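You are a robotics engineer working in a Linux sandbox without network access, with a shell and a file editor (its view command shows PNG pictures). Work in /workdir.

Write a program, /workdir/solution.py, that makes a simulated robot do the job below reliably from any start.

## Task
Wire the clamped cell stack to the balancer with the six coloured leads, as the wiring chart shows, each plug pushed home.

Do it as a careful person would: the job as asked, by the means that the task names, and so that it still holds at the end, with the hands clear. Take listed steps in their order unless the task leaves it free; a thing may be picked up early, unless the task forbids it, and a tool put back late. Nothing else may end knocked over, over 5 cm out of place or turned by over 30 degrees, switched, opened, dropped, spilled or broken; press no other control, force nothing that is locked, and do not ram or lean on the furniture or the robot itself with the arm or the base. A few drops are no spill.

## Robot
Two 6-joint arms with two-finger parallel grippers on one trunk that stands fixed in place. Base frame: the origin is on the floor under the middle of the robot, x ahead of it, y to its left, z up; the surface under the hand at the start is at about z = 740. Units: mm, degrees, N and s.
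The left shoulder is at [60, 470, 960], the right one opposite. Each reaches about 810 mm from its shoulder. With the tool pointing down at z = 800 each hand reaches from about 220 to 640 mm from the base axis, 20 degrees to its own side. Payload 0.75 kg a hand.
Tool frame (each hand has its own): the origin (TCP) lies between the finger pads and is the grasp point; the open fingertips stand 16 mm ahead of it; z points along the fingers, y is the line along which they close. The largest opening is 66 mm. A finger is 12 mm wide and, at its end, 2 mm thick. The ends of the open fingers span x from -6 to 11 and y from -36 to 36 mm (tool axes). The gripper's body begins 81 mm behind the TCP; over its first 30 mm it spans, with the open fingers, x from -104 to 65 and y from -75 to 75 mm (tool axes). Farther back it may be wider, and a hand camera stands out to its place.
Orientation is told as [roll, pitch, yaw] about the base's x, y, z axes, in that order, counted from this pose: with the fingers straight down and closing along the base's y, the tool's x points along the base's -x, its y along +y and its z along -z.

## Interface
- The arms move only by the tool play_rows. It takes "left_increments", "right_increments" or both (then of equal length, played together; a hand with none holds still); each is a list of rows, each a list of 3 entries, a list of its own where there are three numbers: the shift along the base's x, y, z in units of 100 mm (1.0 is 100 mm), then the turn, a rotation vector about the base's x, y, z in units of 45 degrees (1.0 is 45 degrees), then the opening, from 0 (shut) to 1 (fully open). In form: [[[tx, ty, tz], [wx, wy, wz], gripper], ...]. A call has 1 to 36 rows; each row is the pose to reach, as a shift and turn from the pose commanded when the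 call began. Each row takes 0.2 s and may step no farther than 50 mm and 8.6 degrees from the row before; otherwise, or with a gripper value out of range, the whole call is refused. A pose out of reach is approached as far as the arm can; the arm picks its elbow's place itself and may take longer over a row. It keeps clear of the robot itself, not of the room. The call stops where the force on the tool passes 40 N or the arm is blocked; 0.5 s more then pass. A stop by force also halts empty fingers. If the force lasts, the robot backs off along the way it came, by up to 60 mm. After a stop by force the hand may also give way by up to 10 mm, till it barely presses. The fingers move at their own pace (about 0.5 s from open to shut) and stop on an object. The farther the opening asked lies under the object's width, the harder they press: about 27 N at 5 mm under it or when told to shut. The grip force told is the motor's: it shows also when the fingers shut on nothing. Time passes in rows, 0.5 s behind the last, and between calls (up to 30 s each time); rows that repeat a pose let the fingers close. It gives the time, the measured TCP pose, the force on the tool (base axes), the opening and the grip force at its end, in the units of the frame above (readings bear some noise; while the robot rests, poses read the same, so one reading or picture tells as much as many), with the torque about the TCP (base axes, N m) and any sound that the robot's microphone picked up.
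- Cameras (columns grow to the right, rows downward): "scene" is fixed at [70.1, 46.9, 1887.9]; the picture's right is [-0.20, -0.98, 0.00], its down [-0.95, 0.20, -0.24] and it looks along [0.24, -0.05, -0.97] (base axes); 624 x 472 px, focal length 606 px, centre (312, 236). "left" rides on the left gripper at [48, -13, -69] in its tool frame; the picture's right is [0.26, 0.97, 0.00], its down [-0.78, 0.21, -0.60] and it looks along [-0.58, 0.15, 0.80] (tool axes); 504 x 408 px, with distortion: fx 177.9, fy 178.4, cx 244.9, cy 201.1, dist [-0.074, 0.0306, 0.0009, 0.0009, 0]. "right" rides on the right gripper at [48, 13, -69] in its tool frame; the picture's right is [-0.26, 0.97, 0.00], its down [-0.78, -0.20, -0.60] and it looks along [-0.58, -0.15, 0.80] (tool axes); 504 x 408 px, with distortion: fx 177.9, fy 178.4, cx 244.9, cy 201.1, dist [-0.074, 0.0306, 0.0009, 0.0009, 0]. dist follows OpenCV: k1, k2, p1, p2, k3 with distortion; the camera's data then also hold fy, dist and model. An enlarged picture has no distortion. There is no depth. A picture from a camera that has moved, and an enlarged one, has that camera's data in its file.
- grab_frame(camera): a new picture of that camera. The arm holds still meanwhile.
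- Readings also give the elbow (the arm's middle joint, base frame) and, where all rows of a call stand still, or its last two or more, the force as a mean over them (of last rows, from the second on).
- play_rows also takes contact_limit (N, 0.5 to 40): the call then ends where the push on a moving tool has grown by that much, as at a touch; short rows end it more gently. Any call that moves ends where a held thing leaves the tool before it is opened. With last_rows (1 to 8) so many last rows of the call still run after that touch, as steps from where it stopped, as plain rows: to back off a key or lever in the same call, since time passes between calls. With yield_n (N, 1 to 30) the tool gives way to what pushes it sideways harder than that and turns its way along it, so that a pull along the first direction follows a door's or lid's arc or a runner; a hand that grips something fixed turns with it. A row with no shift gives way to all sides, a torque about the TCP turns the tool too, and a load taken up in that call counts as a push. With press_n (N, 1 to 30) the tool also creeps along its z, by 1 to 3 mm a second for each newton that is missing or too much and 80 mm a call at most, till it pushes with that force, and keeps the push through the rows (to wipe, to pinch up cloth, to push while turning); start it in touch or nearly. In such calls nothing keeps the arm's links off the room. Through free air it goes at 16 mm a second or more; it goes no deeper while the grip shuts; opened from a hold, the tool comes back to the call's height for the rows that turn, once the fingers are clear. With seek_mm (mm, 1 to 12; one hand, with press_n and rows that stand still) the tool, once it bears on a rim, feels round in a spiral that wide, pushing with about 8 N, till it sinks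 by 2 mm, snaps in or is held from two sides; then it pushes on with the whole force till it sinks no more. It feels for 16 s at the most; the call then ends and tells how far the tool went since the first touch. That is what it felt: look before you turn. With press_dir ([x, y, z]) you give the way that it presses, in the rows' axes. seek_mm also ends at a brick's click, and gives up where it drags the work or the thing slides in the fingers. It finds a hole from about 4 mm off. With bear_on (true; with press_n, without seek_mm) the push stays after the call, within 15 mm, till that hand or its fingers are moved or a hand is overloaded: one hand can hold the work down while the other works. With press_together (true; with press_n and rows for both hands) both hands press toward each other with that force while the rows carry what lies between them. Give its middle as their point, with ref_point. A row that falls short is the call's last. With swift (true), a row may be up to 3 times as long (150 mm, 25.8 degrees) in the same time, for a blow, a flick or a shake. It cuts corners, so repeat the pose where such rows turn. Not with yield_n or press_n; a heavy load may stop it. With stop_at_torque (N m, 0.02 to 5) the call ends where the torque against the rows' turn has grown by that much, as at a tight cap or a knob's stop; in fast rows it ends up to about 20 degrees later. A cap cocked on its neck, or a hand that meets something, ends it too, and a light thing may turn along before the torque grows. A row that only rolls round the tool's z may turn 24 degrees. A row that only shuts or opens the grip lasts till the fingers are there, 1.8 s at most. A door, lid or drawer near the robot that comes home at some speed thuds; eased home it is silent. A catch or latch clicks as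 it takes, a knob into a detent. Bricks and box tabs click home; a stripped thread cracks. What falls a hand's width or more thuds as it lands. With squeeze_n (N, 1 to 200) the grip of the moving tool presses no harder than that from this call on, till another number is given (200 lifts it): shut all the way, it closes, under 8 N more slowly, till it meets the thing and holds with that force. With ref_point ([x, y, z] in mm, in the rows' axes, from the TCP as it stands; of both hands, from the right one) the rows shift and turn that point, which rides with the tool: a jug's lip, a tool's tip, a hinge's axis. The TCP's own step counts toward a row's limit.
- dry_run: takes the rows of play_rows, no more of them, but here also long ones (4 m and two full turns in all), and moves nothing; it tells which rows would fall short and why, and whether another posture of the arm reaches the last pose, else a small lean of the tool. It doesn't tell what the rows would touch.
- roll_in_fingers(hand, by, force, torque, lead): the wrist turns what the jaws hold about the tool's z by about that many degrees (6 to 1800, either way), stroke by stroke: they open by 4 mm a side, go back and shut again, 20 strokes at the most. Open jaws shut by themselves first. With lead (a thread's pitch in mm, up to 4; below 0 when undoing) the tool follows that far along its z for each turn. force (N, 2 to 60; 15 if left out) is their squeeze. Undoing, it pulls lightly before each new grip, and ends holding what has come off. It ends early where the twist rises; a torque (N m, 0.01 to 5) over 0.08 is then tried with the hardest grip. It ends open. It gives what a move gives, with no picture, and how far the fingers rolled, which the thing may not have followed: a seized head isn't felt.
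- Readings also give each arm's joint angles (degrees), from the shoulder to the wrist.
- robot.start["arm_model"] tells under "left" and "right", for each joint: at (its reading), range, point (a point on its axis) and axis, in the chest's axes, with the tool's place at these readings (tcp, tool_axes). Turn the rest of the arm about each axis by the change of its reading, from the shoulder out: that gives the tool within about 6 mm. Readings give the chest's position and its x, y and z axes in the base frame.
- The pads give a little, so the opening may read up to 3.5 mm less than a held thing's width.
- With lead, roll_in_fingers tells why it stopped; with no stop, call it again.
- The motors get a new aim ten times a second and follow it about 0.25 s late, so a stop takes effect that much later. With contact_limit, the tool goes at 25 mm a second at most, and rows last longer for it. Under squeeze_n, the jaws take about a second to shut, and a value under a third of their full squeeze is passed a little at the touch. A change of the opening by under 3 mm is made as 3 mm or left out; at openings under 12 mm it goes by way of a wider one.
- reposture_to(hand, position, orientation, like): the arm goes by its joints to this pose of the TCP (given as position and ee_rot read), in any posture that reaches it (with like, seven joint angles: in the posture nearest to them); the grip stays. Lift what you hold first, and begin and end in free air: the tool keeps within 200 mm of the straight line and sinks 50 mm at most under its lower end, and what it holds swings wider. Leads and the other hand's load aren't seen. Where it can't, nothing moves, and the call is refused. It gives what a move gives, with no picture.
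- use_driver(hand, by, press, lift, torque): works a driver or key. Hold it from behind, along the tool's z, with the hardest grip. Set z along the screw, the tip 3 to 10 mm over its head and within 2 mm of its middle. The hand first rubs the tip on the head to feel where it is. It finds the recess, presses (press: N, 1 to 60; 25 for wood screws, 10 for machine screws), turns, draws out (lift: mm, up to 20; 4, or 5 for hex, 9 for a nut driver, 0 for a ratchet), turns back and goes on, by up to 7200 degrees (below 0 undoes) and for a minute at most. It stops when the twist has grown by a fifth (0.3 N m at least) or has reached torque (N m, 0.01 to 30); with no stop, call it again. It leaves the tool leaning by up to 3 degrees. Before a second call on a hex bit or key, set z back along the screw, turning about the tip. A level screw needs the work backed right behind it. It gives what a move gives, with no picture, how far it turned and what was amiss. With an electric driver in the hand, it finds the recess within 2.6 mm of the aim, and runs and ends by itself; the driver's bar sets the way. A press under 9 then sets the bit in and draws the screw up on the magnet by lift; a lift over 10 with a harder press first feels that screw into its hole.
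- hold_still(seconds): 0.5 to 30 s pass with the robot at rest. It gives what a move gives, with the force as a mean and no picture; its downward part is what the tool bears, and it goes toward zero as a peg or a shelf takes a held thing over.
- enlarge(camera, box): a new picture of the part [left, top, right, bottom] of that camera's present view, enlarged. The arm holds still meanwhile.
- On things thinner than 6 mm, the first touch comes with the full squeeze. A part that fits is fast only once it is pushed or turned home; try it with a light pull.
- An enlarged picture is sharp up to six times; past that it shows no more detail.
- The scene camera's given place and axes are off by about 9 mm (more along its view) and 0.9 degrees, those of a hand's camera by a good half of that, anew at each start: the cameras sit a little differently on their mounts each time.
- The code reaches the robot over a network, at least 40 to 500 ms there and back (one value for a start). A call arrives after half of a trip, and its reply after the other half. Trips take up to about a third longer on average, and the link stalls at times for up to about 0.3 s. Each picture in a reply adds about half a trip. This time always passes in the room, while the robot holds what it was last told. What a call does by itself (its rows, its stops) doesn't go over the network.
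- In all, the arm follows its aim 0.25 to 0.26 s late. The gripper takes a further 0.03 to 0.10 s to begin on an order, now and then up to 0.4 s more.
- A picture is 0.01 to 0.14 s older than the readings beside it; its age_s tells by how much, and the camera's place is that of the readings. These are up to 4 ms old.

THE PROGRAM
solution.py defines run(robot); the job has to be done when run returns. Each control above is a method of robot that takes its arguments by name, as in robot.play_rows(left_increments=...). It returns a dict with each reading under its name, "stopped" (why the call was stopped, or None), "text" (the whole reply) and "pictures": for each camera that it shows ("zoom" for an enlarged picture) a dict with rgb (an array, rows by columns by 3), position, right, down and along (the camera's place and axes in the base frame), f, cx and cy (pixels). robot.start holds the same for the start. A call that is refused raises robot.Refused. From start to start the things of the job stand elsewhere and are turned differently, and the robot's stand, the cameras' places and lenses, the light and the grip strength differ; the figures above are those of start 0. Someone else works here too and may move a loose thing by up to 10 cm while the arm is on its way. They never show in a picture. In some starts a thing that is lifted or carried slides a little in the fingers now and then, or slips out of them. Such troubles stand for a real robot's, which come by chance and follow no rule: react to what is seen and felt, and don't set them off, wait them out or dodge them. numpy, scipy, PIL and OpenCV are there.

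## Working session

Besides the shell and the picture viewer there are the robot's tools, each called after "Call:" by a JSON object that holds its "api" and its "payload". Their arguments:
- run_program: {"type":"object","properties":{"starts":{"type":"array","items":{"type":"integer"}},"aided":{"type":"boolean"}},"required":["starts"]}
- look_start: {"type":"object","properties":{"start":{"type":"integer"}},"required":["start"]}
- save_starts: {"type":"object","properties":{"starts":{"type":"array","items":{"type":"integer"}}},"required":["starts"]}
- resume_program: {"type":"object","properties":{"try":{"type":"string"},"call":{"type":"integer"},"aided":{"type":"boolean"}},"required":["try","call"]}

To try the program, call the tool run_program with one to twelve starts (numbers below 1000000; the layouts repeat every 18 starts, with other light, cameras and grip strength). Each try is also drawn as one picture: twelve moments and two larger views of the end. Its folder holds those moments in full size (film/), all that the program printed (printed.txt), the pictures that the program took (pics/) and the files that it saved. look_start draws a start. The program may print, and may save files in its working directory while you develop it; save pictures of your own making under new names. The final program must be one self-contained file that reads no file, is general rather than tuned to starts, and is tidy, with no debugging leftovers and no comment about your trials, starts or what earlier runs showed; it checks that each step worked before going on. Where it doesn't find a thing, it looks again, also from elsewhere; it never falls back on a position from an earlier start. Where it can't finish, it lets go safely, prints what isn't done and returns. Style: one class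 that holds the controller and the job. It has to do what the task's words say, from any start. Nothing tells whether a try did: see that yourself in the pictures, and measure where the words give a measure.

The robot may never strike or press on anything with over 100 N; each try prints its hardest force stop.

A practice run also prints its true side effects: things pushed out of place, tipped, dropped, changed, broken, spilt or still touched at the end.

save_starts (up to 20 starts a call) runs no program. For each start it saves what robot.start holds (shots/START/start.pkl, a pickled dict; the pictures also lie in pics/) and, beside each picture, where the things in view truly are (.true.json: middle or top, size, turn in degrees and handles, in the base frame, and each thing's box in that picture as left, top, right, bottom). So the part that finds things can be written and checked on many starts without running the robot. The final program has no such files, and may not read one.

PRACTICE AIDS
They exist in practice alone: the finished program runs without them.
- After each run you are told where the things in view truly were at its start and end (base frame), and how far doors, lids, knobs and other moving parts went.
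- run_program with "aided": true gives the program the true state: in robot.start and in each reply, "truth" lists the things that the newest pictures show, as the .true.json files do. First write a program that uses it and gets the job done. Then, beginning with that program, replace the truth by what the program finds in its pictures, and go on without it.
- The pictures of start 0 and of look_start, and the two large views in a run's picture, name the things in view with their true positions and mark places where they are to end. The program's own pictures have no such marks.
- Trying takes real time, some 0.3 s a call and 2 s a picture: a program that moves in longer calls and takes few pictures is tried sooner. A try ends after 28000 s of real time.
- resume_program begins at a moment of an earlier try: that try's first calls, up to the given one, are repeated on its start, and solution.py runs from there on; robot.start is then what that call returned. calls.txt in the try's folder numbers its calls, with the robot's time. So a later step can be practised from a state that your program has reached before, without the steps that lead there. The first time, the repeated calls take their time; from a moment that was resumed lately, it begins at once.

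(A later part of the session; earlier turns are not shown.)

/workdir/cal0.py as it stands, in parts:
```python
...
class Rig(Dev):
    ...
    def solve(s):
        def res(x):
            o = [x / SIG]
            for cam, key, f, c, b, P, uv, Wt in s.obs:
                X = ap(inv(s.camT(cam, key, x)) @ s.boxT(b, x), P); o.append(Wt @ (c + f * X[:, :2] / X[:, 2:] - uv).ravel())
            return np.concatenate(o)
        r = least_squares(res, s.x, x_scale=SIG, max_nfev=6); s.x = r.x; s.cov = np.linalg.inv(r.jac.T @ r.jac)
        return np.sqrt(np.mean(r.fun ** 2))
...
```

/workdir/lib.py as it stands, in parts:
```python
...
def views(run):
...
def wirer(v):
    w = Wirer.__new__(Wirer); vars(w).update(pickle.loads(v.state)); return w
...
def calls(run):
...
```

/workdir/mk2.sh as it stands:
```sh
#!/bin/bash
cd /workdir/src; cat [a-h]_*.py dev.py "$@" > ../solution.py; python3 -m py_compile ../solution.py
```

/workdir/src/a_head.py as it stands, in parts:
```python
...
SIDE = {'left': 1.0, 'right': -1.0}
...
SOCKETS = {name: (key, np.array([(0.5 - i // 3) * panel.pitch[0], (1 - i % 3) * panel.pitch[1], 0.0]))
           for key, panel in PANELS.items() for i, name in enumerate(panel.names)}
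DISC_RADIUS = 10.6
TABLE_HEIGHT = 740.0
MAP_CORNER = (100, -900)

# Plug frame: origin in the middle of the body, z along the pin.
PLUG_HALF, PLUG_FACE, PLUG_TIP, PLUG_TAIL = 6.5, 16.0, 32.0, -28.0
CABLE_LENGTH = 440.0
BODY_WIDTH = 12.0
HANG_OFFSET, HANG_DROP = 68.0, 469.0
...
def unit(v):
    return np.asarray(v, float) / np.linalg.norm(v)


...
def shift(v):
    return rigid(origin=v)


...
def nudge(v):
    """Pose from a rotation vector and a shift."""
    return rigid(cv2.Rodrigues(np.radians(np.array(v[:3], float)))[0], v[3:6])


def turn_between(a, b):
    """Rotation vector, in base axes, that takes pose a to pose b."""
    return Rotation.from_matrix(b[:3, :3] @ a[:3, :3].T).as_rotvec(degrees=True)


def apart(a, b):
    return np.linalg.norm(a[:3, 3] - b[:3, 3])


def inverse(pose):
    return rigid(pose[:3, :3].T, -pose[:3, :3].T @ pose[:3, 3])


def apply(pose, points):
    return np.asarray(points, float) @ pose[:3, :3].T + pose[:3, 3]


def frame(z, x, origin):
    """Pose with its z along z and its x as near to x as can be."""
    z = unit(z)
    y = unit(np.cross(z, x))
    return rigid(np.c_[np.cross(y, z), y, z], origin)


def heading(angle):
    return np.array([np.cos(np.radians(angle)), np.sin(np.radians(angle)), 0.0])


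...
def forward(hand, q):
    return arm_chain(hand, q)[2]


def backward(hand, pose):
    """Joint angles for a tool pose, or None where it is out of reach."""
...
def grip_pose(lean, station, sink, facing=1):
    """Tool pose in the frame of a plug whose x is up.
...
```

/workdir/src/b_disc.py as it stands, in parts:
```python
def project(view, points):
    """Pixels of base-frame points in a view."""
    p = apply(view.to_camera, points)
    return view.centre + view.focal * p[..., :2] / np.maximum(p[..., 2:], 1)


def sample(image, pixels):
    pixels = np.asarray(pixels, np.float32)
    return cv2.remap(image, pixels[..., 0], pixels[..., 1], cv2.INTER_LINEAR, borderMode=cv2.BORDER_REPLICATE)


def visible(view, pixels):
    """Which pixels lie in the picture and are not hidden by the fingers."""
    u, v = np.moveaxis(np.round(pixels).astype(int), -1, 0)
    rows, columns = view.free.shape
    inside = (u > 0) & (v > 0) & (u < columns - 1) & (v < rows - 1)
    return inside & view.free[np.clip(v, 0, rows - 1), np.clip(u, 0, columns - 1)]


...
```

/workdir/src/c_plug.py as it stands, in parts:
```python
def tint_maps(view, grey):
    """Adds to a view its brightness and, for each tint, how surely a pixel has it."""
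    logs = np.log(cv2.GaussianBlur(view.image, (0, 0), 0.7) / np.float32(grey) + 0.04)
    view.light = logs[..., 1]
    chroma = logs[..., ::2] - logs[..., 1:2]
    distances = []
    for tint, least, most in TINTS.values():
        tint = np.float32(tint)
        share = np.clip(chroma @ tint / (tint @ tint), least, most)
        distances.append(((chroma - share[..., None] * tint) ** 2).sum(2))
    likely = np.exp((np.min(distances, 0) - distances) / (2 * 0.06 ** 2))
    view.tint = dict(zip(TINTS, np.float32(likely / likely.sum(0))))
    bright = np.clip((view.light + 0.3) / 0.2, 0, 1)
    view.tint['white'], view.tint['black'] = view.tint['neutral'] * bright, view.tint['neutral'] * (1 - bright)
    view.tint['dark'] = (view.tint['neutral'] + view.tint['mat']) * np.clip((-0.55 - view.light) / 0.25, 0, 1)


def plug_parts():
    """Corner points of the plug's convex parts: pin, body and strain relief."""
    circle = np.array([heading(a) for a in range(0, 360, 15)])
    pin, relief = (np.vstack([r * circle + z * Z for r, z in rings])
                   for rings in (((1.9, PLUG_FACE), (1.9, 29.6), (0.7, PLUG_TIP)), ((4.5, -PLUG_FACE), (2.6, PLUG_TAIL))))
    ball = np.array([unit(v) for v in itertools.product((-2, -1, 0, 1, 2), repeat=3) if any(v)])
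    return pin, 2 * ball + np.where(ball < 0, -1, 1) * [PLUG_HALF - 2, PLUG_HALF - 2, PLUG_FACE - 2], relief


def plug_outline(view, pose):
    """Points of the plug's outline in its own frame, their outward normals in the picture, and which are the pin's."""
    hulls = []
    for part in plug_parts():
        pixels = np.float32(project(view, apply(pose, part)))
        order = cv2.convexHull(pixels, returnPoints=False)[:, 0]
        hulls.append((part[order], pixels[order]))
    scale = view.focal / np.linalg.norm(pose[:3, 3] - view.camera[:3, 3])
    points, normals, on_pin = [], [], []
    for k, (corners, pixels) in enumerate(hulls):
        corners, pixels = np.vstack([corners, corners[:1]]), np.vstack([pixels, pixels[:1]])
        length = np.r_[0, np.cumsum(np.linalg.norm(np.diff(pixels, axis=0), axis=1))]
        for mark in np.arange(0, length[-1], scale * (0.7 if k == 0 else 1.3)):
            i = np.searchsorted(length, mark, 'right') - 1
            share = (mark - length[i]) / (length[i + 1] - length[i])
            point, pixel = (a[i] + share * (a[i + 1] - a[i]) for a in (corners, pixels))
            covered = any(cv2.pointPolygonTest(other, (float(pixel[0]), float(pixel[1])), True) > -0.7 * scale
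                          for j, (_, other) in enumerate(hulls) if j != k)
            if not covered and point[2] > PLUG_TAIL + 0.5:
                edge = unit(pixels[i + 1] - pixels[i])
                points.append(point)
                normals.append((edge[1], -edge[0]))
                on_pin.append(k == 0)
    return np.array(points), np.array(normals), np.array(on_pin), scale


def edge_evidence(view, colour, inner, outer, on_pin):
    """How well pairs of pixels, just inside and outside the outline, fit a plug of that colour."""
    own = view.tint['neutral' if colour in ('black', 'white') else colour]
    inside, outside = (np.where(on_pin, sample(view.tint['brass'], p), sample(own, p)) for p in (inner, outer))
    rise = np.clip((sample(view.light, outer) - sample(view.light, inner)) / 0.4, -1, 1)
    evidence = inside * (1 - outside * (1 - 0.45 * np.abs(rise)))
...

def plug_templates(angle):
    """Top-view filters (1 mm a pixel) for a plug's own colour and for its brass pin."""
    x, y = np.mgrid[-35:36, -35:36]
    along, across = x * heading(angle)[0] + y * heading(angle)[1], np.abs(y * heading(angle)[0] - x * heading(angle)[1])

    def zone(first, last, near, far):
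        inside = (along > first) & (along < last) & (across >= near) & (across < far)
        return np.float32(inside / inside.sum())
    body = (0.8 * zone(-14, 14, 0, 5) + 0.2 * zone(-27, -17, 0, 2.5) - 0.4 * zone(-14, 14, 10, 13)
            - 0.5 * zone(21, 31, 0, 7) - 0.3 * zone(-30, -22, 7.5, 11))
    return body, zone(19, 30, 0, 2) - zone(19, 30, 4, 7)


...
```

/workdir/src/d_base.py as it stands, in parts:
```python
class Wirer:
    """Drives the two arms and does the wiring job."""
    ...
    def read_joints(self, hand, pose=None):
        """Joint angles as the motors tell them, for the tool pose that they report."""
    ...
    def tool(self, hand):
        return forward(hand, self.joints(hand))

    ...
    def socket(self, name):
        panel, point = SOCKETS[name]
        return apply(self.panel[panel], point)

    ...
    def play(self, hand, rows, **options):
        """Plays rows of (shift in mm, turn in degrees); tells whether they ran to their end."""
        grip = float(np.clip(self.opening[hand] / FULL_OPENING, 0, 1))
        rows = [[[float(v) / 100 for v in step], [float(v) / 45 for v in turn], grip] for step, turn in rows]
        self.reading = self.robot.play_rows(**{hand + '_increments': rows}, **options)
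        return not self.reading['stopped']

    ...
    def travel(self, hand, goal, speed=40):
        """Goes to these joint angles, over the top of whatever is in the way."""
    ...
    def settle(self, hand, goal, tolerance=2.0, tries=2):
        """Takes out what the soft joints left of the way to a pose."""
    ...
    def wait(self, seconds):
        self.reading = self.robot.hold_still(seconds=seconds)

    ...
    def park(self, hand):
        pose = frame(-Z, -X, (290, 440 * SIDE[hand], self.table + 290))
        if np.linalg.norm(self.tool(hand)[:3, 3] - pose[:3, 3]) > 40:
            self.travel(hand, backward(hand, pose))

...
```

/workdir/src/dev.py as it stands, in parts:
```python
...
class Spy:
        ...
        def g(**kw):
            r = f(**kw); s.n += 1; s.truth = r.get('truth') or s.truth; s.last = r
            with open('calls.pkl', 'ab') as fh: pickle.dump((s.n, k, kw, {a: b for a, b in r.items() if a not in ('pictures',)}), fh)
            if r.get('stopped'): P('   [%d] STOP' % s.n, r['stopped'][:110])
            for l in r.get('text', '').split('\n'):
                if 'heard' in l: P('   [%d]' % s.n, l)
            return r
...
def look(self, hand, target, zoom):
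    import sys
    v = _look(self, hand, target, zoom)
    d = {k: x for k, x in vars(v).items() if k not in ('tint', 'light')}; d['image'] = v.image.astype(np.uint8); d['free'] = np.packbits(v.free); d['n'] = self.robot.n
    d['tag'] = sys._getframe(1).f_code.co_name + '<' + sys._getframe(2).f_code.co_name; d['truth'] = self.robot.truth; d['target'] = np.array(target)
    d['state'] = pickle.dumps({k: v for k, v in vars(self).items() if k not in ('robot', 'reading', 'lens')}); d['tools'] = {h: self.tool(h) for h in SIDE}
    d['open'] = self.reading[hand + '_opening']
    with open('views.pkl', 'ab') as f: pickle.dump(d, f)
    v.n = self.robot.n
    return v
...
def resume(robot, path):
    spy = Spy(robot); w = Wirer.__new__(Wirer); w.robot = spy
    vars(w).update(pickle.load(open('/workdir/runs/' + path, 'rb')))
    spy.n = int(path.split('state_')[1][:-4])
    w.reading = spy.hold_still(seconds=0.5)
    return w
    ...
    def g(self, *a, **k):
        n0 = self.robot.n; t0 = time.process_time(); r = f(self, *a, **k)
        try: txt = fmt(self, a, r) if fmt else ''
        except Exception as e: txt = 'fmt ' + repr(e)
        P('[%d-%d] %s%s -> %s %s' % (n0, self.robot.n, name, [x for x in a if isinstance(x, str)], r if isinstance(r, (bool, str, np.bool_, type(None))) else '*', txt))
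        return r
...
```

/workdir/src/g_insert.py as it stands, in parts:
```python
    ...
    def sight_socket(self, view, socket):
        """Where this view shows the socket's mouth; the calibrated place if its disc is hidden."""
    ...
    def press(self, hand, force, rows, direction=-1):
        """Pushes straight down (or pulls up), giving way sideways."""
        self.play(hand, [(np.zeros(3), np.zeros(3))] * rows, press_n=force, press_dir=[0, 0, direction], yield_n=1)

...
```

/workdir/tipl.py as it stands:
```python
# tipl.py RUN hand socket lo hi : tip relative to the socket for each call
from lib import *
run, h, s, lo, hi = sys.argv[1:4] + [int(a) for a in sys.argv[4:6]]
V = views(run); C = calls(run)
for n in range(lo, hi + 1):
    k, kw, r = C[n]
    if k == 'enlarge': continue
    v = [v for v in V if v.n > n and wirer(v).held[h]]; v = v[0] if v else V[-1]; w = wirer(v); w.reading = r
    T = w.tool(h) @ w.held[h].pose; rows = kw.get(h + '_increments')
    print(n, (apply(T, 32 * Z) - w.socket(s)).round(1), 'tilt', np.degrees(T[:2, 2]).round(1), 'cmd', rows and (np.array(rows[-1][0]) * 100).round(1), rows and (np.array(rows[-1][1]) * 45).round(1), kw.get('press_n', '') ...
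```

View /workdir/tmp/a.png

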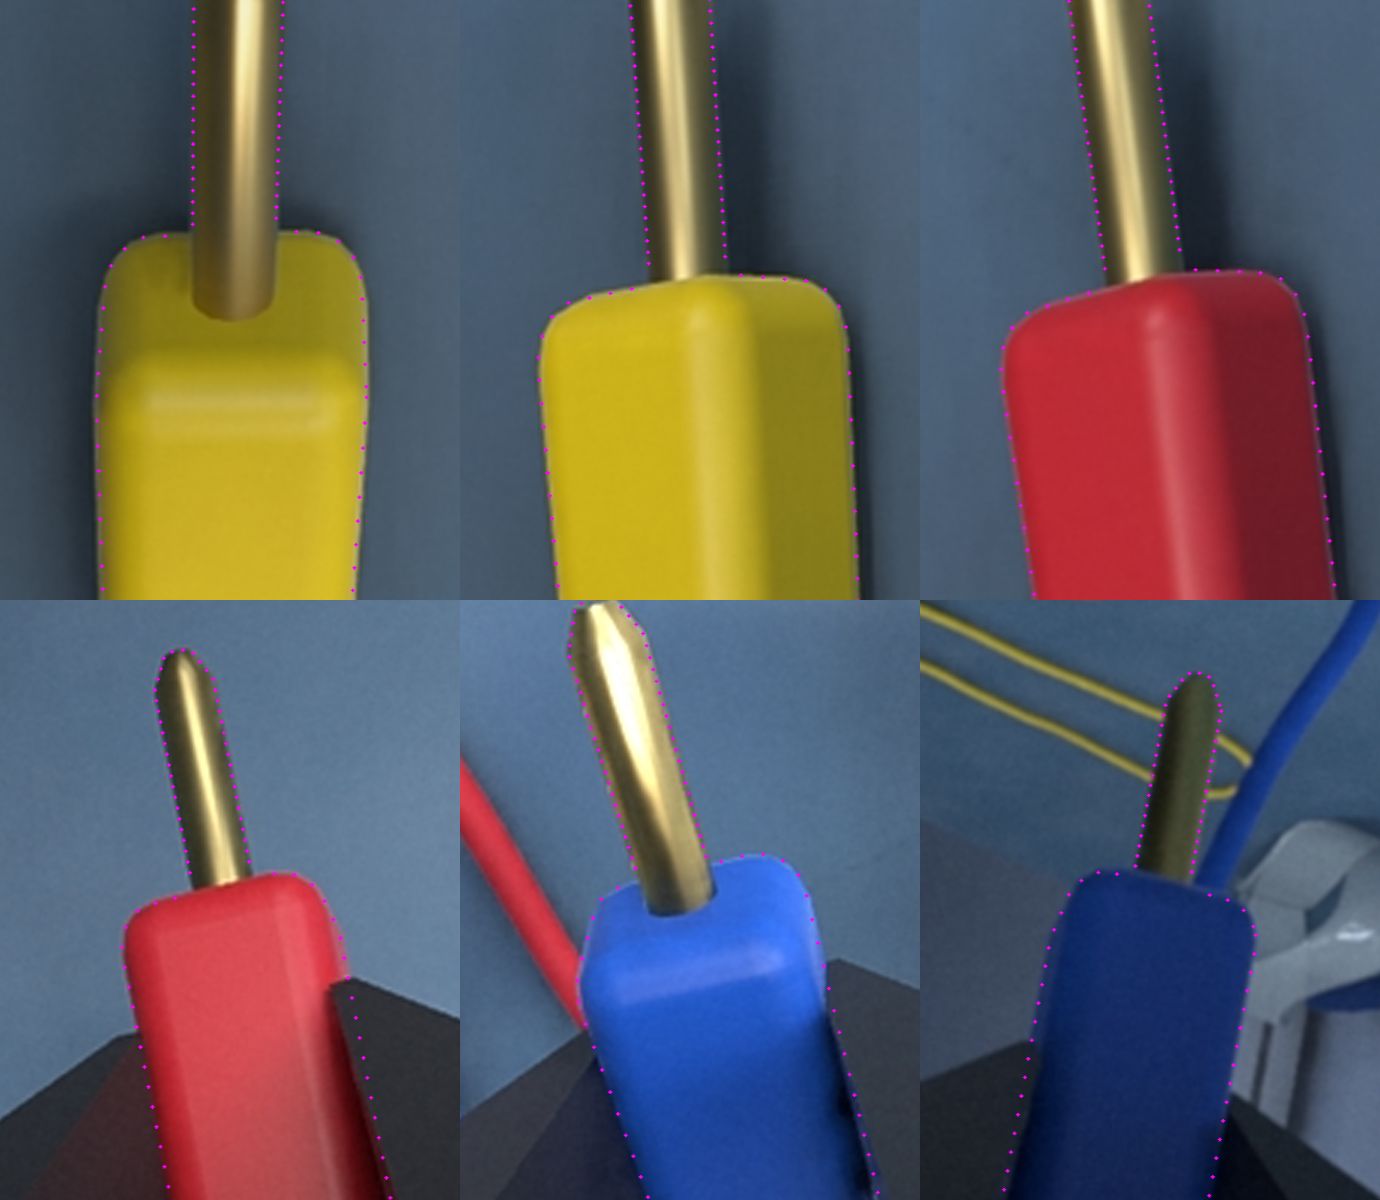

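```bash
cd /workdir; python3 - <<'E'
s=open('src/c_plug.py').read()
a=s.index('def plug_parts():'); b=s.index('def plug_templates')
new='''def plug_parts():
    """Corner points of the plug's convex parts: pin, body and strain relief."""
    circle = np.array([heading(a) for a in range(0, 360, 15)])
    pin, relief = (np.vstack([r * circle + z * Z for r, z in rings])
                   for rings in (((1.95, PLUG_FACE), (1.95, 30), (1, PLUG_TIP)), ((4.5, -PLUG_FACE), (2.8, PLUG_TAIL))))
    ball = np.array([unit(v) for v in itertools.product(range(-3, 4), repeat=3) if 3 in np.abs(v)])
    core = np.array([PLUG_HALF, PLUG_HALF, PLUG_FACE]) - PLUG_BEVEL
    return pin, PLUG_BEVEL * ball + np.where(ball < 0, -1, 1) * core, relief


PLUG_PARTS = plug_parts()


def plug_outline(view, pose):
    """Points of the plug's outline in its own frame, their outward normals in the picture, and which are the pin's."""
    hulls = []
    for part in PLUG_PARTS:
        pixels = np.float32(project(view, apply(pose, part)))
        order = cv2.convexHull(pixels, returnPoints=False)[:, 0]
        hulls.append((part[order], pixels[order]))
    scale = view.focal / apart(pose, view.camera)
    points, normals, on_pin = [], [], []
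    for k, (corners, pixels) in enumerate(hulls):
        corners, pixels = np.vstack([corners, corners[:1]]), np.vstack([pixels, pixels[:1]])
        length = np.r_[0, np.cumsum(np.linalg.norm(np.diff(pixels, axis=0), axis=1))]
        for mark in np.arange(0, length[-1], scale * (0.6 if k == 0 else 0.9)):
            i = np.searchsorted(length, mark, 'right') - 1
            share = (mark - length[i]) / (length[i + 1] - length[i])
            point, pixel = (a[i] + share * (a[i + 1] - a[i]) for a in (corners, pixels))
            covered = any(cv2.pointPolygonTest(other, (float(pixel[0]), float(pixel[1])), True) > -0.7 * scale
                          for j, (_, other) in enumerate(hulls) if j != k)
            if not covered and point[2] > PLUG_TAIL + 0.5:
                edge = unit(pixels[i + 1] - pixels[i])
                points.append(point)
                normals.append((edge[1], -edge[0]))
                on_pin.append(k == 0)
    return np.array(points), np.array(normals), np.array(on_pin), scale


def edge_evidence(view, colour, inner, outer, on_pin):
    """How well pairs of pixels, just inside and outside the outline, fit a plug of that colour."""
    own = view.tint['neutral' if colour in ('black', 'white') else colour]
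    inside, outside = (np.where(on_pin, sample(view.tint['brass'], p), sample(own, p)) for p in (inner, outer))
    rise = np.clip((sample(view.light, outer) - sample(view.light, inner)) / 0.4, -1, 1)
    evidence = inside * (1 - outside * (1 - 0.45 * np.abs(rise)))
    if colour == 'black':
        evidence = np.where(on_pin, evidence, np.maximum(0.4 * evidence, rise * sample(view.tint['dark'], inner)))
    return evidence * visible(view, outer)


def search_plug(view, colour, guess, spread, trials):
    """The move, of about that spread, that best puts the guessed plug's outline on the picture."""
    points, normals, on_pin, scale = plug_outline(view, guess)
    points, normals, on_pin = points[::2], normals[::2], on_pin[::2]
    random, best = np.random.default_rng(0), np.zeros(6)
    for width, gap in ((1.2, 1.8), (0.5, 1.3), (0.2, 0.9)):
        moves = np.vstack([best, best + random.normal(size=(trials, 6)) * spread * width])
        moved = points @ Rotation.from_rotvec(moves[:, :3], degrees=True).as_matrix().transpose(0, 2, 1)
        pixels = project(view, apply(guess, moved + moves[:, None, 3:]))
        step = normals * np.where(on_pin, min(gap, 1.3), gap)[:, None] * scale
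        score = edge_evidence(view, colour, pixels - step, pixels + step, on_pin).mean(1)
        best = moves[np.argmax(score - 0.002 * ((moves / spread) ** 2).sum(1))]
    return best


def plug_edges(view, colour, pose, span, sharp):
    """Where the plug's edges lie within span of its outline at that pose: by their colours, or sharply by the slope."""
    points, normals, on_pin, scale = plug_outline(view, pose)
    offsets = np.linspace(-1, 1, 33)[:, None] * max(span, 1.3 / scale)
    pixels = project(view, apply(pose, points))
    lines, step = pixels + offsets[..., None] * scale * normals, normals * max(0.5 * scale, 1.1)
    evidence = edge_evidence(view, colour, lines - step, lines + step, on_pin)
    belief = evidence.max(0)
    weights = belief * (belief > 0.2) / max(0.4, 0.8 / scale)
    if sharp:
        evidence = np.linalg.norm(sample(view.smooth, lines + 0.6 * normals) - sample(view.smooth, lines - 0.6 * normals), axis=2)
        weights = np.clip(evidence.max(0) / 12, 0, 1) * (belief > 0.1) / max(0.09, 0.4 / scale)
    crest = np.maximum(evidence - 0.7 * evidence.max(0), 1e-9) * np.exp(-0.5 * (offsets / offsets[-1]) ** 2)
    edges = pixels + ((crest * offsets).sum(0) / crest.sum(0) * scale)[:, None] * normals
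    shown = visible(view, pixels)
    seen = [(belief[part & shown] > 0.3).sum() / max((part & shown).sum(), 0.3 * part.sum(), 1) for part in (~on_pin, on_pin)]
    return SimpleNamespace(view=view, points=points, edges=edges, normals=normals * (weights / scale)[:, None], seen=seen)


def fit_plug(view, colour, guess, spread, reach=1.0, trials=600):
    """Fits the plug's outline to a view.

    spread is the expected error of the guess (three turns, three shifts, in the plug's frame); the search goes
    reach times as far. Gives the pose, and the shares of the body's and the pin's outline that were seen.
    """
    spread = np.array(spread, float)
    best = search_plug(view, colour, guess, spread * reach, trials)
    for span, sharp in ((2.0, False), (1.2, False), (0.8, False), (0.7, True), (0.5, True), (0.4, True), (0.4, True)):
        found = plug_edges(view, colour, guess @ nudge(best), span, sharp)

        def residual(v):
            errors = ((project(view, apply(guess @ nudge(v), found.points)) - found.edges) * found.normals).sum(1)
            return np.r_[np.sign(errors) * np.sqrt(np.log1p(errors ** 2)), v / spread]
        best = least_squares(residual, best, x_scale=spread, max_nfev=8).x
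    return guess @ nudge(best), *found.seen


'''
s=s[:a]+new+s[b:]
s=s.replace("    logs = np.log(cv2.GaussianBlur(view.image, (0, 0), 0.7) / np.float32(grey) + 0.04)","    view.smooth = cv2.GaussianBlur(view.image, (0, 0), 0.7)\n    logs = np.log(view.smooth / np.float32(grey) + 0.04)")
open('src/c_plug.py','w').write(s)
s=open('src/a_head.py').read()
s=s.replace("PLUG_HALF, PLUG_FACE, PLUG_TIP, PLUG_TAIL = 6.5, 16.0, 32.0, -28.0\nCABLE_LENGTH = 440.0\n","PLUG_HALF, PLUG_BEVEL, PLUG_FACE, PLUG_TIP, PLUG_TAIL = 6.5, 2.93, 16.0, 32.0, -28.0\n").replace("MAP_CORNER = (100, -900)\n","")
open('src/a_head.py','w').write(s)
s=open('src/e_find.py').read().replace("plug_parts()","PLUG_PARTS"); open('src/e_find.py','w').write(s)
s=open('src/dev.py').read().replace("('tint', 'light')","('tint', 'light', 'smooth')"); open('src/dev.py','w').write(s)
E
cat > tmp/t2.py <<'E'
import sys; sys.path.insert(0,'/workdir')
from lib import *
import time
def disc3(view,pose,point):
    rays = np.array([heading(a) for a in range(0, 360, 4)]); c=apply(pose,point)
    for reach in (1.5,1,.7):
        px=project(view,c+rays*DISC_RADIUS); tg=np.roll(px,-1,0)-np.roll(px,1,0); n=np.c_[tg[:,1],-tg[:,0]]; n/=np.linalg.norm(n,axis=1)[:,None]; n*=np.sign(((px-project(view,c))*n).sum(1))[:,None]
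        sc=view.focal/np.linalg.norm(c-view.camera[:3,3]); off=np.linspace(-1,1,33)[:,None]*max(reach*sc*.5,2)
        L=px+off[...,None]*n; g=(sample(view.smooth,L+.6*n)-sample(view.smooth,L-.6*n)).sum(2)
        cr=np.maximum(g-.7*g.max(0),1e-9); e=px+((cr*off).sum(0)/cr.sum(0))[:,None]*n; ok=(g.max(0)>15)&visible(view,px)
        f=least_squares(lambda v:np.r_[((project(view,c+v+rays*DISC_RADIUS)-e)*n).sum(1)[ok]/sc/.08,v/10],np.zeros(3),loss='cauchy'); c=c+f.x
    return c,ok.sum(),np.median(abs(f.fun))*.08
for run in ('020_start2','020_start4','020_start6','022_start2','022_start3'):
    last=None
    for v in views(run):
        if 'thread' not in v.tag: last=None; continue
        w=wirer(v); tint_maps(v,w.grey[v.hand]); L=w.held[v.hand]; t0=time.time()
        p,b,pn=fit_plug(v,L.colour,v.tool@(L.pose if last is None else last),(1.2,5,1.5,5,.7,4)); last=inverse(v.tool)@p; dt=time.time()-t0
        s=min(SOCKETS,key=lambda s:np.linalg.norm(w.socket(s)-v.target)); m=w.sight_socket(v,s); c,n,e=disc3(v,shift(m),np.zeros(3))
        tip=apply(p,32*Z); G=inverse(last); ray=unit(m-v.camera[:3,3])
        print(run[4:],v.n,s,L.colour[:3],'%.2f %.2f'%(b,pn),'lean%.1f'%np.degrees(np.arctan2(G[2,2],-G[0,2])),apply(G,(-2,0,17.5)).round(1),'tip-m',(tip-m).round(1),'disc depth %.1f n%d e%.2f'%((c-m)@ray,n,e),'el%.0f'%np.degrees(-np.arcsin(ray[2])),'%.1fs'%dt)
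E
python3 tmp/t2.py
```

```text
start2 84 5 red 0.70 1.00 lean36.9 [-2.1 -0.2  0.4] tip-m [-0.3  3.8 25.8] disc depth 2.4 n90 e0.02 el36 0.1s
start2 130 B4 red 0.72 1.00 lean35.7 [-0.3 -0.1 -0.6] tip-m [ 0.7  4.1 27.4] disc depth 2.0 n90 e0.02 el38 0.1s
start2 156 T whi 0.62 1.00 lean38.5 [-5.7  0.2  1.9] tip-m [ 1.  -2.8 24. ] disc depth 1.7 n90 e0.02 el33 0.1s
start2 162 T whi 0.96 1.00 lean40.3 [-5.   0.2  1.9] tip-m [-0.  -3.3 -1.5] disc depth 2.0 n85 e0.02 el20 0.1s
start2 169 T whi 0.94 1.00 lean36.2 [-4.8  0.1  1.5] tip-m [ 1.7 -7.1 -0.9] disc depth 2.2 n86 e0.01 el22 0.1s
start2 180 T whi 0.97 1.00 lean40.6 [-5.   0.2  1.9] tip-m [ 0.5 -3.4 -1.7] disc depth 2.2 n84 e0.02 el21 0.1s
start2 188 T whi 0.91 1.00 lean36.3 [-4.8  0.2  1.5] tip-m [ 1.5 -6.  -0.6] disc depth 1.5 n86 e0.01 el22 0.1s
start2 228 T whi 0.51 1.00 lean32.2 [-6.4  0.2  3.5] tip-m [ 0.5 -1.5 27.1] disc depth 1.6 n90 e0.01 el27 0.1s
start2 238 T whi 0.97 0.67 lean32.4 [-4.8  0.1  3.2] tip-m [-0.3 -2.7 -4.7] disc depth 3.0 n85 e0.02 el11 0.1s
start2 251 T whi 0.87 1.00 lean32.6 [-4.8  0.1  3.2] tip-m [ -3.2 -22.2  -0.9] disc depth 2.4 n90 e0.02 el15 0.1s
start4 90 5 red 0.69 1.00 lean38.6 [-4.6  0.8  1.1] tip-m [ 0.8 -0.1 25.9] disc depth -1.2 n90 e0.02 el34 0.1s
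start4 98 5 red 0.87 1.00 lean37.0 [-3.9  0.9  1. ] tip-m [0.1 0.5 1. ] disc depth -2.8 n86 e0.01 el22 0.1s
start4 108 5 red 0.87 1.00 lean37.1 [-3.8  0.8  1. ] tip-m [ 0.5 -1.2  0.2] disc depth -2.7 n85 e0.01 el21 0.1s
start4 120 5 red 0.90 1.00 lean37.1 [-3.9  0.8  1. ] tip-m [0.5 5.4 0.9] disc depth 0.6 n85 e0.02 el19 0.1s
start4 130 5 red 1.00 0.67 lean38.2 [-3.8  0.9  1. ] tip-m [ 1.9  2.  -3.4] disc depth 1.2 n84 e0.02 el17 0.1s
start4 171 5 red 0.92 1.00 lean43.1 [-5.1  1.7 -1.6] tip-m [ 1.5  1.4 24.6] disc depth -1.2 n90 e0.02 el40 0.1s
start4 180 5 red 0.97 1.00 lean42.4 [-6.4  1.2 -1.2] tip-m [0.5 3.  0.6] disc depth -1.5 n85 e0.01 el28 0.1s
start4 192 5 red 1.00 1.00 lean45.0 [-6.6  1.1 -0.9] tip-m [ 0.5 -0.5 -0.3] disc depth -1.7 n85 e0.01 el27 0.1s
start4 199 5 red 1.00 1.00 lean44.5 [-6.   0.8 -1.2] tip-m [-1.   1.9  0.6] disc depth -1.4 n85 e0.01 el28 0.1s
start4 210 5 red 1.00 1.00 lean41.6 [-6.1  0.9 -1.3] tip-m [ 0.6 -1.2  0.2] disc depth -1.7 n85 e0.01 el27 0.1s
start4 243 5 red 0.69 1.00 lean23.9 [-1.1  1.7 -0.2] tip-m [ 0.5 -0.3 26. ] disc depth -1.6 n90 e0.03 el28 0.1s
start4 251 5 red 0.92 0.98 lean26.5 [-3.6  1.2  0.1] tip-m [3.6 7.3 0.3] disc depth 1.1 n86 e0.03 el14 0.1s
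start4 262 5 red 0.89 1.00 lean26.4 [-3.6  1.   0.2] tip-m [0.3 2.7 1. ] disc depth -5.4 n35 e0.18 el12 0.1s
start6 86 5 red 0.72 1.00 lean36.5 [-5.1  0.2  0.9] tip-m [ 2.2 -0.1 26.4] disc depth 0.6 n90 e0.02 el38 0.1s
start6 111 B4 red 0.70 1.00 lean28.4 [-3.7  0.3  0.4] tip-m [-0.3  3.7 26.9] disc depth 1.1 n90 e0.03 el33 0.1s
start2 120 B3 blu 1.00 1.00 lean40.5 [-4.5 -0.  -3.8] tip-m [-1.4 -2.2 21. ] disc depth -4.4 n20 e0.01 el36 0.1s
start2 133 B3 blu 1.00 1.00 lean36.3 [-5.9 -0.  -3.6] tip-m [ 1.6 -4.4 -0.9] disc depth 2.4 n63 e0.01 el25 0.1s
start2 147 B3 blu 0.95 0.98 lean36.6 [-3.9 -0.1 -4.2] tip-m [  5.5 -10.2  -2. ] disc depth 2.7 n84 e0.02 el23 0.1s
start2 161 B3 blu 1.00 1.00 lean27.2 [-5.9 -0.1 -4.5] tip-m [ 0.7 -1.5 -1.1] disc depth 2.6 n82 e0.01 el23 0.1s
start2 172 B3 blu 1.00 1.00 lean27.3 [-5.7 -0.1 -4.3] tip-m [ 1.2 -4.  -1.8] disc depth 3.1 n79 e0.01 el20 0.1s
start3 99 B3 blu 0.94 1.00 lean36.9 [ 5.4 -0.1 -5. ] tip-m [ 3.6 -0.5 17.4] disc depth 0.3 n90 e0.02 el34 0.1s
start3 112 B3 blu 1.00 1.00 lean33.1 [ 3.7  0.1 -4.8] tip-m [ 8.1  0.7 -0.4] disc depth -0.1 n86 e0.02 el25 0.1s
start3 126 B3 blu 0.96 1.00 lean29.5 [ 3.3  0.1 -4.2] tip-m [ 4.9 -0.9 -0.3] disc depth 0.2 n86 e0.02 el21 0.1s
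start3 135 B3 blu 0.98 1.00 lean29.9 [ 3.5  0.  -3.9] tip-m [ 8.2 -2.2 -0.4] disc depth 0.1 n85 e0.02 el19 0.1s
start3 146 B3 blu 1.00 1.00 lean26.2 [ 2.7  0.1 -3.5] tip-m [ 5.5 -1.8 -0.3] disc depth 0.1 n85 e0.02 el19 0.1s
```

```bash
cd /workdir; cat > tmp/t3.py <<'E'
import sys; sys.path.insert(0,'/workdir')
from lib import *
def jac(h,q):
    T=forward(h,q); return np.array([np.r_[(forward(h,q+.01*e)[:3,3]-T[:3,3])/1000,np.radians(turn_between(T,forward(h,q+.01*e)))]/np.radians(.01) for e in np.eye(6)]).T
w=Wirer.__new__(Wirer)
for run in ('020_start2','020_start4','022_start2','022_start3'):
  C=calls(run)
  for h in SIDE:
    A=[];B=[];TT=[];DQ=[]; prev=None
    for n in sorted(C):
        k,kw,r=C[n]
        if k=='enlarge': continue
        w.reading=r; q=w.read_joints(h); J=jac(h,q); tau=J.T@np.r_[r[h+'_force'],r[h+'_torque']]
        rows=kw.get(h+'_increments')
        if prev is not None and rows and not r['stopped'] and 'press_n' not in kw and not prev[2]:
            d=np.array(rows[-1][0])*100; t=np.array(rows[-1][1])*45
            if np.linalg.norm(d)<15 and np.linalg.norm(t)<4:
                dq=np.linalg.solve(J,np.r_[d/1000,np.radians(t)]); A.append(dq-np.radians(q-prev[0])); B.append(tau-prev[1]); TT.append(tau); DQ.append(q-prev[0])
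        prev=q,tau,bool(r['stopped']) or 'press_n' in kw
    if len(A)<10: continue
    A=np.array(A);B=np.array(B);TT=np.array(TT);DQ=np.array(DQ)
    K=(A*B).sum(0)/(A*A).sum(0); print(run,h,len(A),'K',K.round(1),'res',(B-K*A).std(0).round(2),'of',B.std(0).round(2))
    print('    moving+',[np.median(TT[DQ[:,i]>.15,i]).round(2).item() if (DQ[:,i]>.15).any() else None for i in range(6)],'moving-',[np.median(TT[DQ[:,i]<-.15,i]).round(2).item() if (DQ[:,i]<-.15).any() else None for i in range(6)])
E
python3 tmp/t3.py
```

```text
Traceback (most recent call last):
  File "/workdir/tmp/t3.py", line 7, in <module>
    C=calls(run)
  File "/workdir/lib.py", line 44, in calls
    with open('/workdir/runs/%s/calls.pkl' % run, 'rb') as f:
         ~~~~^^^^^^^^^^^^^^^^^^^^^^^^^^^^^^^^^^^^^^^^^^
FileNotFoundError: [Errno 2] No such file or directory: '/workdir/runs/020_start2/calls.pkl'
```

```bash
cd /workdir; sed -i "s/('020_start2','020_start4','022_start2','022_start3')/('022_start2','022_start3','022_start6')/" tmp/t3.py; python3 tmp/t3.py; python3 tipl.py 022_start3 left B3 96 128
```

```text
022_start2 left 54 K [ -53.1 -175.4  -19.7   -9.3  -88.5   -0.9] res [0.77 0.59 0.99 0.22 0.56 0.06] of [0.78 1.01 0.99 0.22 0.69 0.06]
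    moving+ [0.98, -1.66, -1.6, 0.26, -0.16, -0.06] moving- [-0.68, 1.74, 1.77, -0.06, -0.46, 0.02]
022_start2 right 11 K [  45.  -245.4 -200.4   -5.8  -81.     2.7] res [0.38 0.72 1.27 0.16 0.61 0.05] of [0.38 0.96 1.58 0.16 0.69 0.05]
    moving+ [-0.04, -0.28, -1.41, 0.03, 1.6, -0.06] moving- [-0.45, None, 2.9, 0.01, -0.12, 0.07]
022_start3 left 45 K [  -3.1 -169.4  -25.5  -19.3  -42.5   -2.5] res [0.69 0.65 1.15 0.32 0.53 0.05] of [0.69 1.12 1.15 0.34 0.58 0.05]
    moving+ [0.83, -1.7, -1.39, -0.26, 0.08, -0.05] moving- [None, 2.77, 1.75, -0.39, -0.04, 0.04]
97 [-4.5  8.9 44.5] tilt [0.2 1.7] cmd [  71.  -105.1 -143.4] [ 3.2  2.6 61.1]  F [-5.  9.  0.] q [ 60.4  32.7  75.8 -51.1  58.3  83.5]
98 [-1.9 -1.7 21.7] tilt [0.1 0.3] cmd [  4.6  -7.5 -22.4] [-1.7  0.2 -0.3]  F [-5.  9.  1.] q [ 60.5  35.4  75.5 -52.1  55.6  86.5]
100 [ 6.  -1.1 19.7] tilt [ 0.3 -0.9] cmd [ 2.4  1.6 -7.9] [-0.1 -2.7  1.2]  F [0. 0. 2.] q [ 60.4  36.2  76.2 -56.4  55.   91.6]
101 [3.3 0.9 9.4] tilt [-0.5 -0.6] cmd [ -3.3   0.9 -10.4] [0.2 1.5 0.2]  F [0. 1. 2.] q [ 60.5  36.8  76.7 -56.2  54.8  92.2]
102 [ 0.5 -0.5  5.2] tilt [-1.2 -1. ] cmd [-1.3 -0.8 -3.8] [-0.2  0.6 -0.1]  F [-1. -0.  3.] q [ 60.5  36.7  77.3 -55.7  54.   92.3]
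103 [ 0.6 -1.1  3.6] tilt [-1.1 -1. ] cmd [ 0.8  0.4 -2.7] [ 0.1 -0.3  0.1]  F [-1.  1.  3.] q [ 60.6  37.   77.2 -55.9  54.   92.7]
104 [ 1.2 -1.2  3.6] tilt [-0.7 -1. ] cmd [ 0.7  0.9 -1.1] [ 0.2 -0.3  0.2]  F [-1.  0.  5.] q [ 60.6  37.1  77.2 -56.3  54.1  93.1]
105 [ 1.3 -1.3  3.5] tilt [-0.6 -0.9] cmd [ 0.3  1.  -1.1] [ 0.2 -0.1  0.2]  F [-1.  1.  6.] q [ 60.7  37.1  77.3 -56.6  54.   93.2]
106 [ 1.2 -1.3  3.5] tilt [-0.4 -0.8] cmd [ 0.2  1.1 -1. ] [ 0.2 -0.1  0.2]  F [-2.  3.  6.] q [ 60.8  37.2  77.3 -56.9  54.2  93.5]
107 [ 1.3 -1.2  3.4] tilt [ 0.1 -0.7] cmd [ 0.2  1.  -1. ] [ 0.2 -0.1  0.2]  F [-0. -1.  6.] q [ 60.9  37.3  77.4 -57.6  54.4  94.2]
108 [ 1.3 -0.9  3.4] tilt [ 0.3 -0.6] cmd [ 0.2  1.  -1. ] [ 0.2 -0.1  0.2]  F [ 1. -4.  6.] q [ 61.   37.2  77.7 -58.   54.3  94.4]
109 [ 1.3 -0.3  3.4] tilt [ 0.4 -0.5] cmd [ 0.2  0.8 -0.9] [ 0.2 -0.1  0.2]  F [-2.  3.  6.] q [ 61.   37.3  77.6 -58.1  54.5  94.5]
110 [ 3.  -0.4  3.2] tilt [ 1.2 -0.7] cmd [ -0.  -0. -10.] [0. 0. 0.]  F [-1.  0. 12.] q [ 61.1  37.5  77.8 -59.3  54.5  95.9]
111 [ 6.2 -1.1  2.9] tilt [ 2.1 -0.8] cmd [0. 0. 0.] [0. 0. 0.] 15 F [-4.  4. 16.] q [ 61.   37.7  77.9 -60.5  54.1  96.7]
113 [2.1 6.3 0.4] tilt [-3.8  1.3] cmd [ 0.  0. 34.] [0. 0. 0.]  F [ 0. -1. -1.] q [ 61.   37.3  77.3 -57.   55.9  92.8]
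114 [3.2 2.9 8.6] tilt [-1.   0.5] cmd [-3.5 -4.6 12.7] [-1.4 -3.8 -2.1]  F [  6. -11.  -3.] q [ 61.5  35.9  79.8 -61.3  54.1  96.3]
115 [ 2.2 -0.6  7.5] tilt [-1.1 -0.2] cmd [-1.  -2.3 -1.5] [-0.5  0.5 -0.5]  F [  6. -10.  -4.] q [ 61.5  35.8  80.2 -61.3  52.9  96.4]
116 [1.6 0.2 7.1] tilt [-1.3 -0.1] cmd [-0.4  0.6 -2. ] [0.1 0.2 0.1]  F [ 5. -9. -3.] q [ 61.6  35.9  80.1 -61.   53.3  96.4]
117 [ 1.9 -0.6  7.1] tilt [-1.2 -0.5] cmd [ 0.1 -0.1 -4.6] [-0. -0. -0.]  F [ 4. -8. -1.] q [ 61.5  35.8  80.3 -61.3  52.9  96.9]
118 [ 1.7 -0.3  5.4] tilt [-1.1 -0.6] cmd [-0.1  0.6 -4.6] [0.1 0.1 0.1]  F [ 2. -1.  1.] q [ 61.6  35.8  80.6 -61.7  52.7  97.5]
119 [ 1.6 -0.4  5.3] tilt [-1.2 -0.8] cmd [ 0.   0.4 -3. ] [ 0.1 -0.   0.1]  F [-0. -1.  1.] q [ 61.5  35.8  80.6 -61.6  52.7  97.6]
120 [ 1.7 -0.6  4.2] tilt [-1.1 -1. ] cmd [ 0.1  0.4 -2.8] [ 0.1 -0.   0.1]  F [ 1. -2.  3.] q [ 61.5  35.8  80.8 -61.9  52.4  98.2]
121 [ 1.9 -0.3  4. ] tilt [-1. -1.] cmd [ 0.   0.5 -1.7] [ 0.1 -0.   0.1]  F [ 1. -1.  3.] q [ 61.5  35.9  81.  -62.1  52.4  98.4]
122 [1.5 0.7 2.4] tilt [-1.  -0.9] cmd [-0.2  0.3 -1.5] [0.1 0.1 0.1]  F [-0.  0.  3.] q [ 61.6  35.9  81.2 -62.3  52.5  98.7]
123 [1.7 1.1 1.7] tilt [-1.  -0.8] cmd [ 0.2 -0.5  0.3] [-0.1 -0.1 -0.1]  F [-1.  2.  4.] q [ 61.5  36.   81.2 -62.3  52.4  98.7]
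124 [ 3.5 -0.1  0.4] tilt [-0.1 -0.9] cmd [ -0.  -0. -10.] [0. 0. 0.]  F [-4.  5.  8.] q [ 61.7  36.5  81.1 -63.7  52.5 100.1]
125 [ 7.9 -2.5 -0.1] tilt [ 1.3 -1.3] cmd [0. 0. 0.] [0. 0. 0.] 15 F [-4.  4. 16.] q [ 61.6  37.1  81.1 -65.8  52.1 102. ]
127 [-1.6  2.9  0.9] tilt [-2.1  2.1] cmd [ 0.  0. 34.] [0. 0. 0.]  F [ 3. -2. -3.] q [ 61.6  36.4  80.7 -62.1  53.2  97.9]
128 [-1.9 -3.6 10.1] tilt [-0.8  0.5] cmd [ 1.6 -0.8 12.6] [-2.1 -2.  -2.7]  F [  5. -10.  -4.] q [ 61.6  34.4  83.3 -64.7  49.6  99.3]
```

```bash
cd /workdir; cat > src/x5.py <<'E'
def run(robot):
    w = resume(robot, '022_start3/state_70.pkl'); rng = np.random.default_rng(1)
    for h, key, az in (('left', 'stack', 110), ('right', 'balancer', -100)):
        p = w.panel[key][:3, 3] + (0, 25 * SIDE[h], 0)
        T = frame(-Z, heading(az), p) @ grip_pose(60, 0, 0)
        w.opening[h] = 0
        w.travel(h, backward(h, shift(40 * Z) @ T)); w.settle(h, shift(15 * Z) @ T)
        w.step(h, -15 * Z, speed=4); w.press(h, 14, 10); w.wait(1)
        mark(w, h)
        last = np.zeros(6)
        for k in range(30):
            v = rng.normal(size=6) * [2, 2, 2.5, .8, .8, .8]
            d = v - last; last = v
            w.play(h, [(d[:3], d[3:])] * 6)
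        w.step(h, 50 * Z); w.park(h)
E
./mk2.sh x5.py
```

```text
(no output)
```

Call:
{"api": "resume_program", "payload": {"try": "022_start3", "call": 70}}

```text
start 3: the program ran to its end; ended at 231 s after 75 calls; force stops 0; side effects: none; picture: runs/024_start3/film.png
truly, at the start (base frame, mm): green lead middle [455.0, 419.0, 743.0]; green plug middle [312.0, 440.0, 746.0], turned -90.0 degrees; green plug middle [312.0, 396.0, 746.0], turned -90.0 degrees; white lead middle [550.0, 364.0, 743.0]; white plug middle [415.0, 312.0, 746.0], turned -60.0 degrees; white plug middle [437.0, 273.0, 746.0], turned -60.0 degrees; black lead middle [453.0, 209.0, 743.0]; black plug middle [323.0, 204.0, 746.0], turned -97.0 degrees; black plug middle [318.0, 161.0, 746.0], turned -97.0 degrees; blue lead middle [522.0, -249.0, 743.0]; blue plug middle [379.0, -225.0, 746.0], turned -91.0 degrees; blue plug middle [378.0, -269.0, 746.0], turned -91.0 degrees; red lead middle [508.0, -346.0, 743.0]; red plug middle [368.0, -310.0, 746.0], turned -96.0 degrees; red plug middle [364.0, -354.0, 746.0], turned -96.0 degrees; yellow lead middle [449.0, -452.0, 743.0]
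truly, at the end (base frame, mm): green lead middle [455.0, 419.0, 743.0]; green plug middle [312.0, 440.0, 746.0], turned -90.0 degrees; green plug middle [312.0, 396.0, 746.0], turned -90.0 degrees; white lead middle [550.0, 364.0, 743.0]; white plug middle [415.0, 312.0, 746.0], turned -60.0 degrees; white plug middle [437.0, 273.0, 746.0], turned -60.0 degrees; black lead middle [453.0, 209.0, 743.0]; black plug middle [323.0, 204.0, 746.0], turned -97.0 degrees; black plug middle [318.0, 161.0, 746.0], turned -97.0 degrees; blue lead middle [522.0, -249.0, 743.0]; blue plug middle [379.0, -225.0, 746.0], turned -91.0 degrees; blue plug middle [378.0, -269.0, 746.0], turned -91.0 degrees; red lead middle [508.0, -346.0, 743.0]; red plug middle [368.0, -310.0, 746.0], turned -96.0 degrees; red plug middle [364.0, -354.0, 746.0], turned -96.0 degrees; yellow lead middle [449.0, -452.0, 743.0]
```

```bash
cd /workdir; cat > tmp/t3.py <<'E'
import sys; sys.path.insert(0,'/workdir')
from lib import *
def jac(h,q):
    T=forward(h,q); return np.array([np.r_[(forward(h,q+.01*e)[:3,3]-T[:3,3])/1000,np.radians(turn_between(T,forward(h,q+.01*e)))]/np.radians(.01) for e in np.eye(6)]).T
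w=Wirer.__new__(Wirer)
C=calls('024_start3')
for h in SIDE:
    A=[];TT=[];Q=[]; cum=np.zeros(6)
    for n in sorted(C):
        k,kw,r=C[n]; rows=kw.get(h+'_increments')
        if not rows or len(rows)!=6 or rows[0]!=rows[1]: continue
        w.reading=r; q=w.read_joints(h); J=jac(h,q); tau=J.T@np.r_[r[h+'_force'],r[h+'_torque']]
        cum+=np.linalg.solve(J,np.r_[np.array(rows[-1][0])*.1,np.radians(np.array(rows[-1][1])*45)])
        A.append(cum-np.radians(q)); TT.append(tau); Q.append(q)
    A=np.array(A);B=np.array(TT); print(h,'tau mean',B.mean(0),'q',np.mean(Q,0),np.std(Q,0)); A-=A.mean(0);B-=B.mean(0)
    K=(A*B).sum(0)/(A*A).sum(0); print(len(A),'K',K.round(1),'res',(B-K*A).std(0).round(2),'of',B.std(0).round(2),'defl',np.degrees(A.std(0)))
    print(np.linalg.lstsq(A,B,rcond=None)[0].round(0))
E
python3 tmp/t3.py
```

```text
left tau mean [-0.23 -7.63 -2.69  0.4   0.45  0.03] q [ 35.84  22.65 100.35  33.74  32.97 -54.94] [0.29 0.26 0.64 1.42 1.   1.45]
30 K [ -79.7 -131.6 -151.2   -6.8  -24.    -0.7] res [0.35 1.08 0.95 0.13 0.72 0.06] of [0.47 1.39 1.31 0.14 0.76 0.06] defl [0.22 0.38 0.34 0.41 0.53 0.49]
[[ -90.  -43. -136.    4.  -72.    4.]
 [   4. -223.  -46.    5.   36.   -2.]
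 [  -0. -129. -216.   21.  -79.   -7.]
 [ -39.  -45.  -15.  -14.   -3.   -9.]
 [   2.   47.  -70.    8.  -55.   -1.]
 [  -9.  -36.  -25.   -6.   -6.   -8.]]
right tau mean [-0.15 -7.02 -1.52  0.38  1.11  0.08] q [ 31.87  30.84 104.6   47.21  30.7  -87.42] [0.41 0.22 0.76 2.72 0.89 2.9 ]
30 K [ -91.9 -154.2 -137.1   -2.4  -10.    -0. ] res [0.29 1.18 0.72 0.14 0.59 0.06] of [0.53 1.6  1.03 0.15 0.61 0.06] defl [0.28 0.4  0.31 1.16 0.81 1.19]
[[ -57.  -19.   27.   -5.   -1.    8.]
 [  -6. -203.  -40.    2.   36.   -7.]
 [ -26.  -77. -201.   18.  -69.  -12.]
 [ -44.  -26.  -88.   -7.  -20.  -14.]
 [   7.   66.  -18.   -0.  -32.   -4.]
 [ -35.  -15.  -81.   -7.  -23.  -15.]]
```

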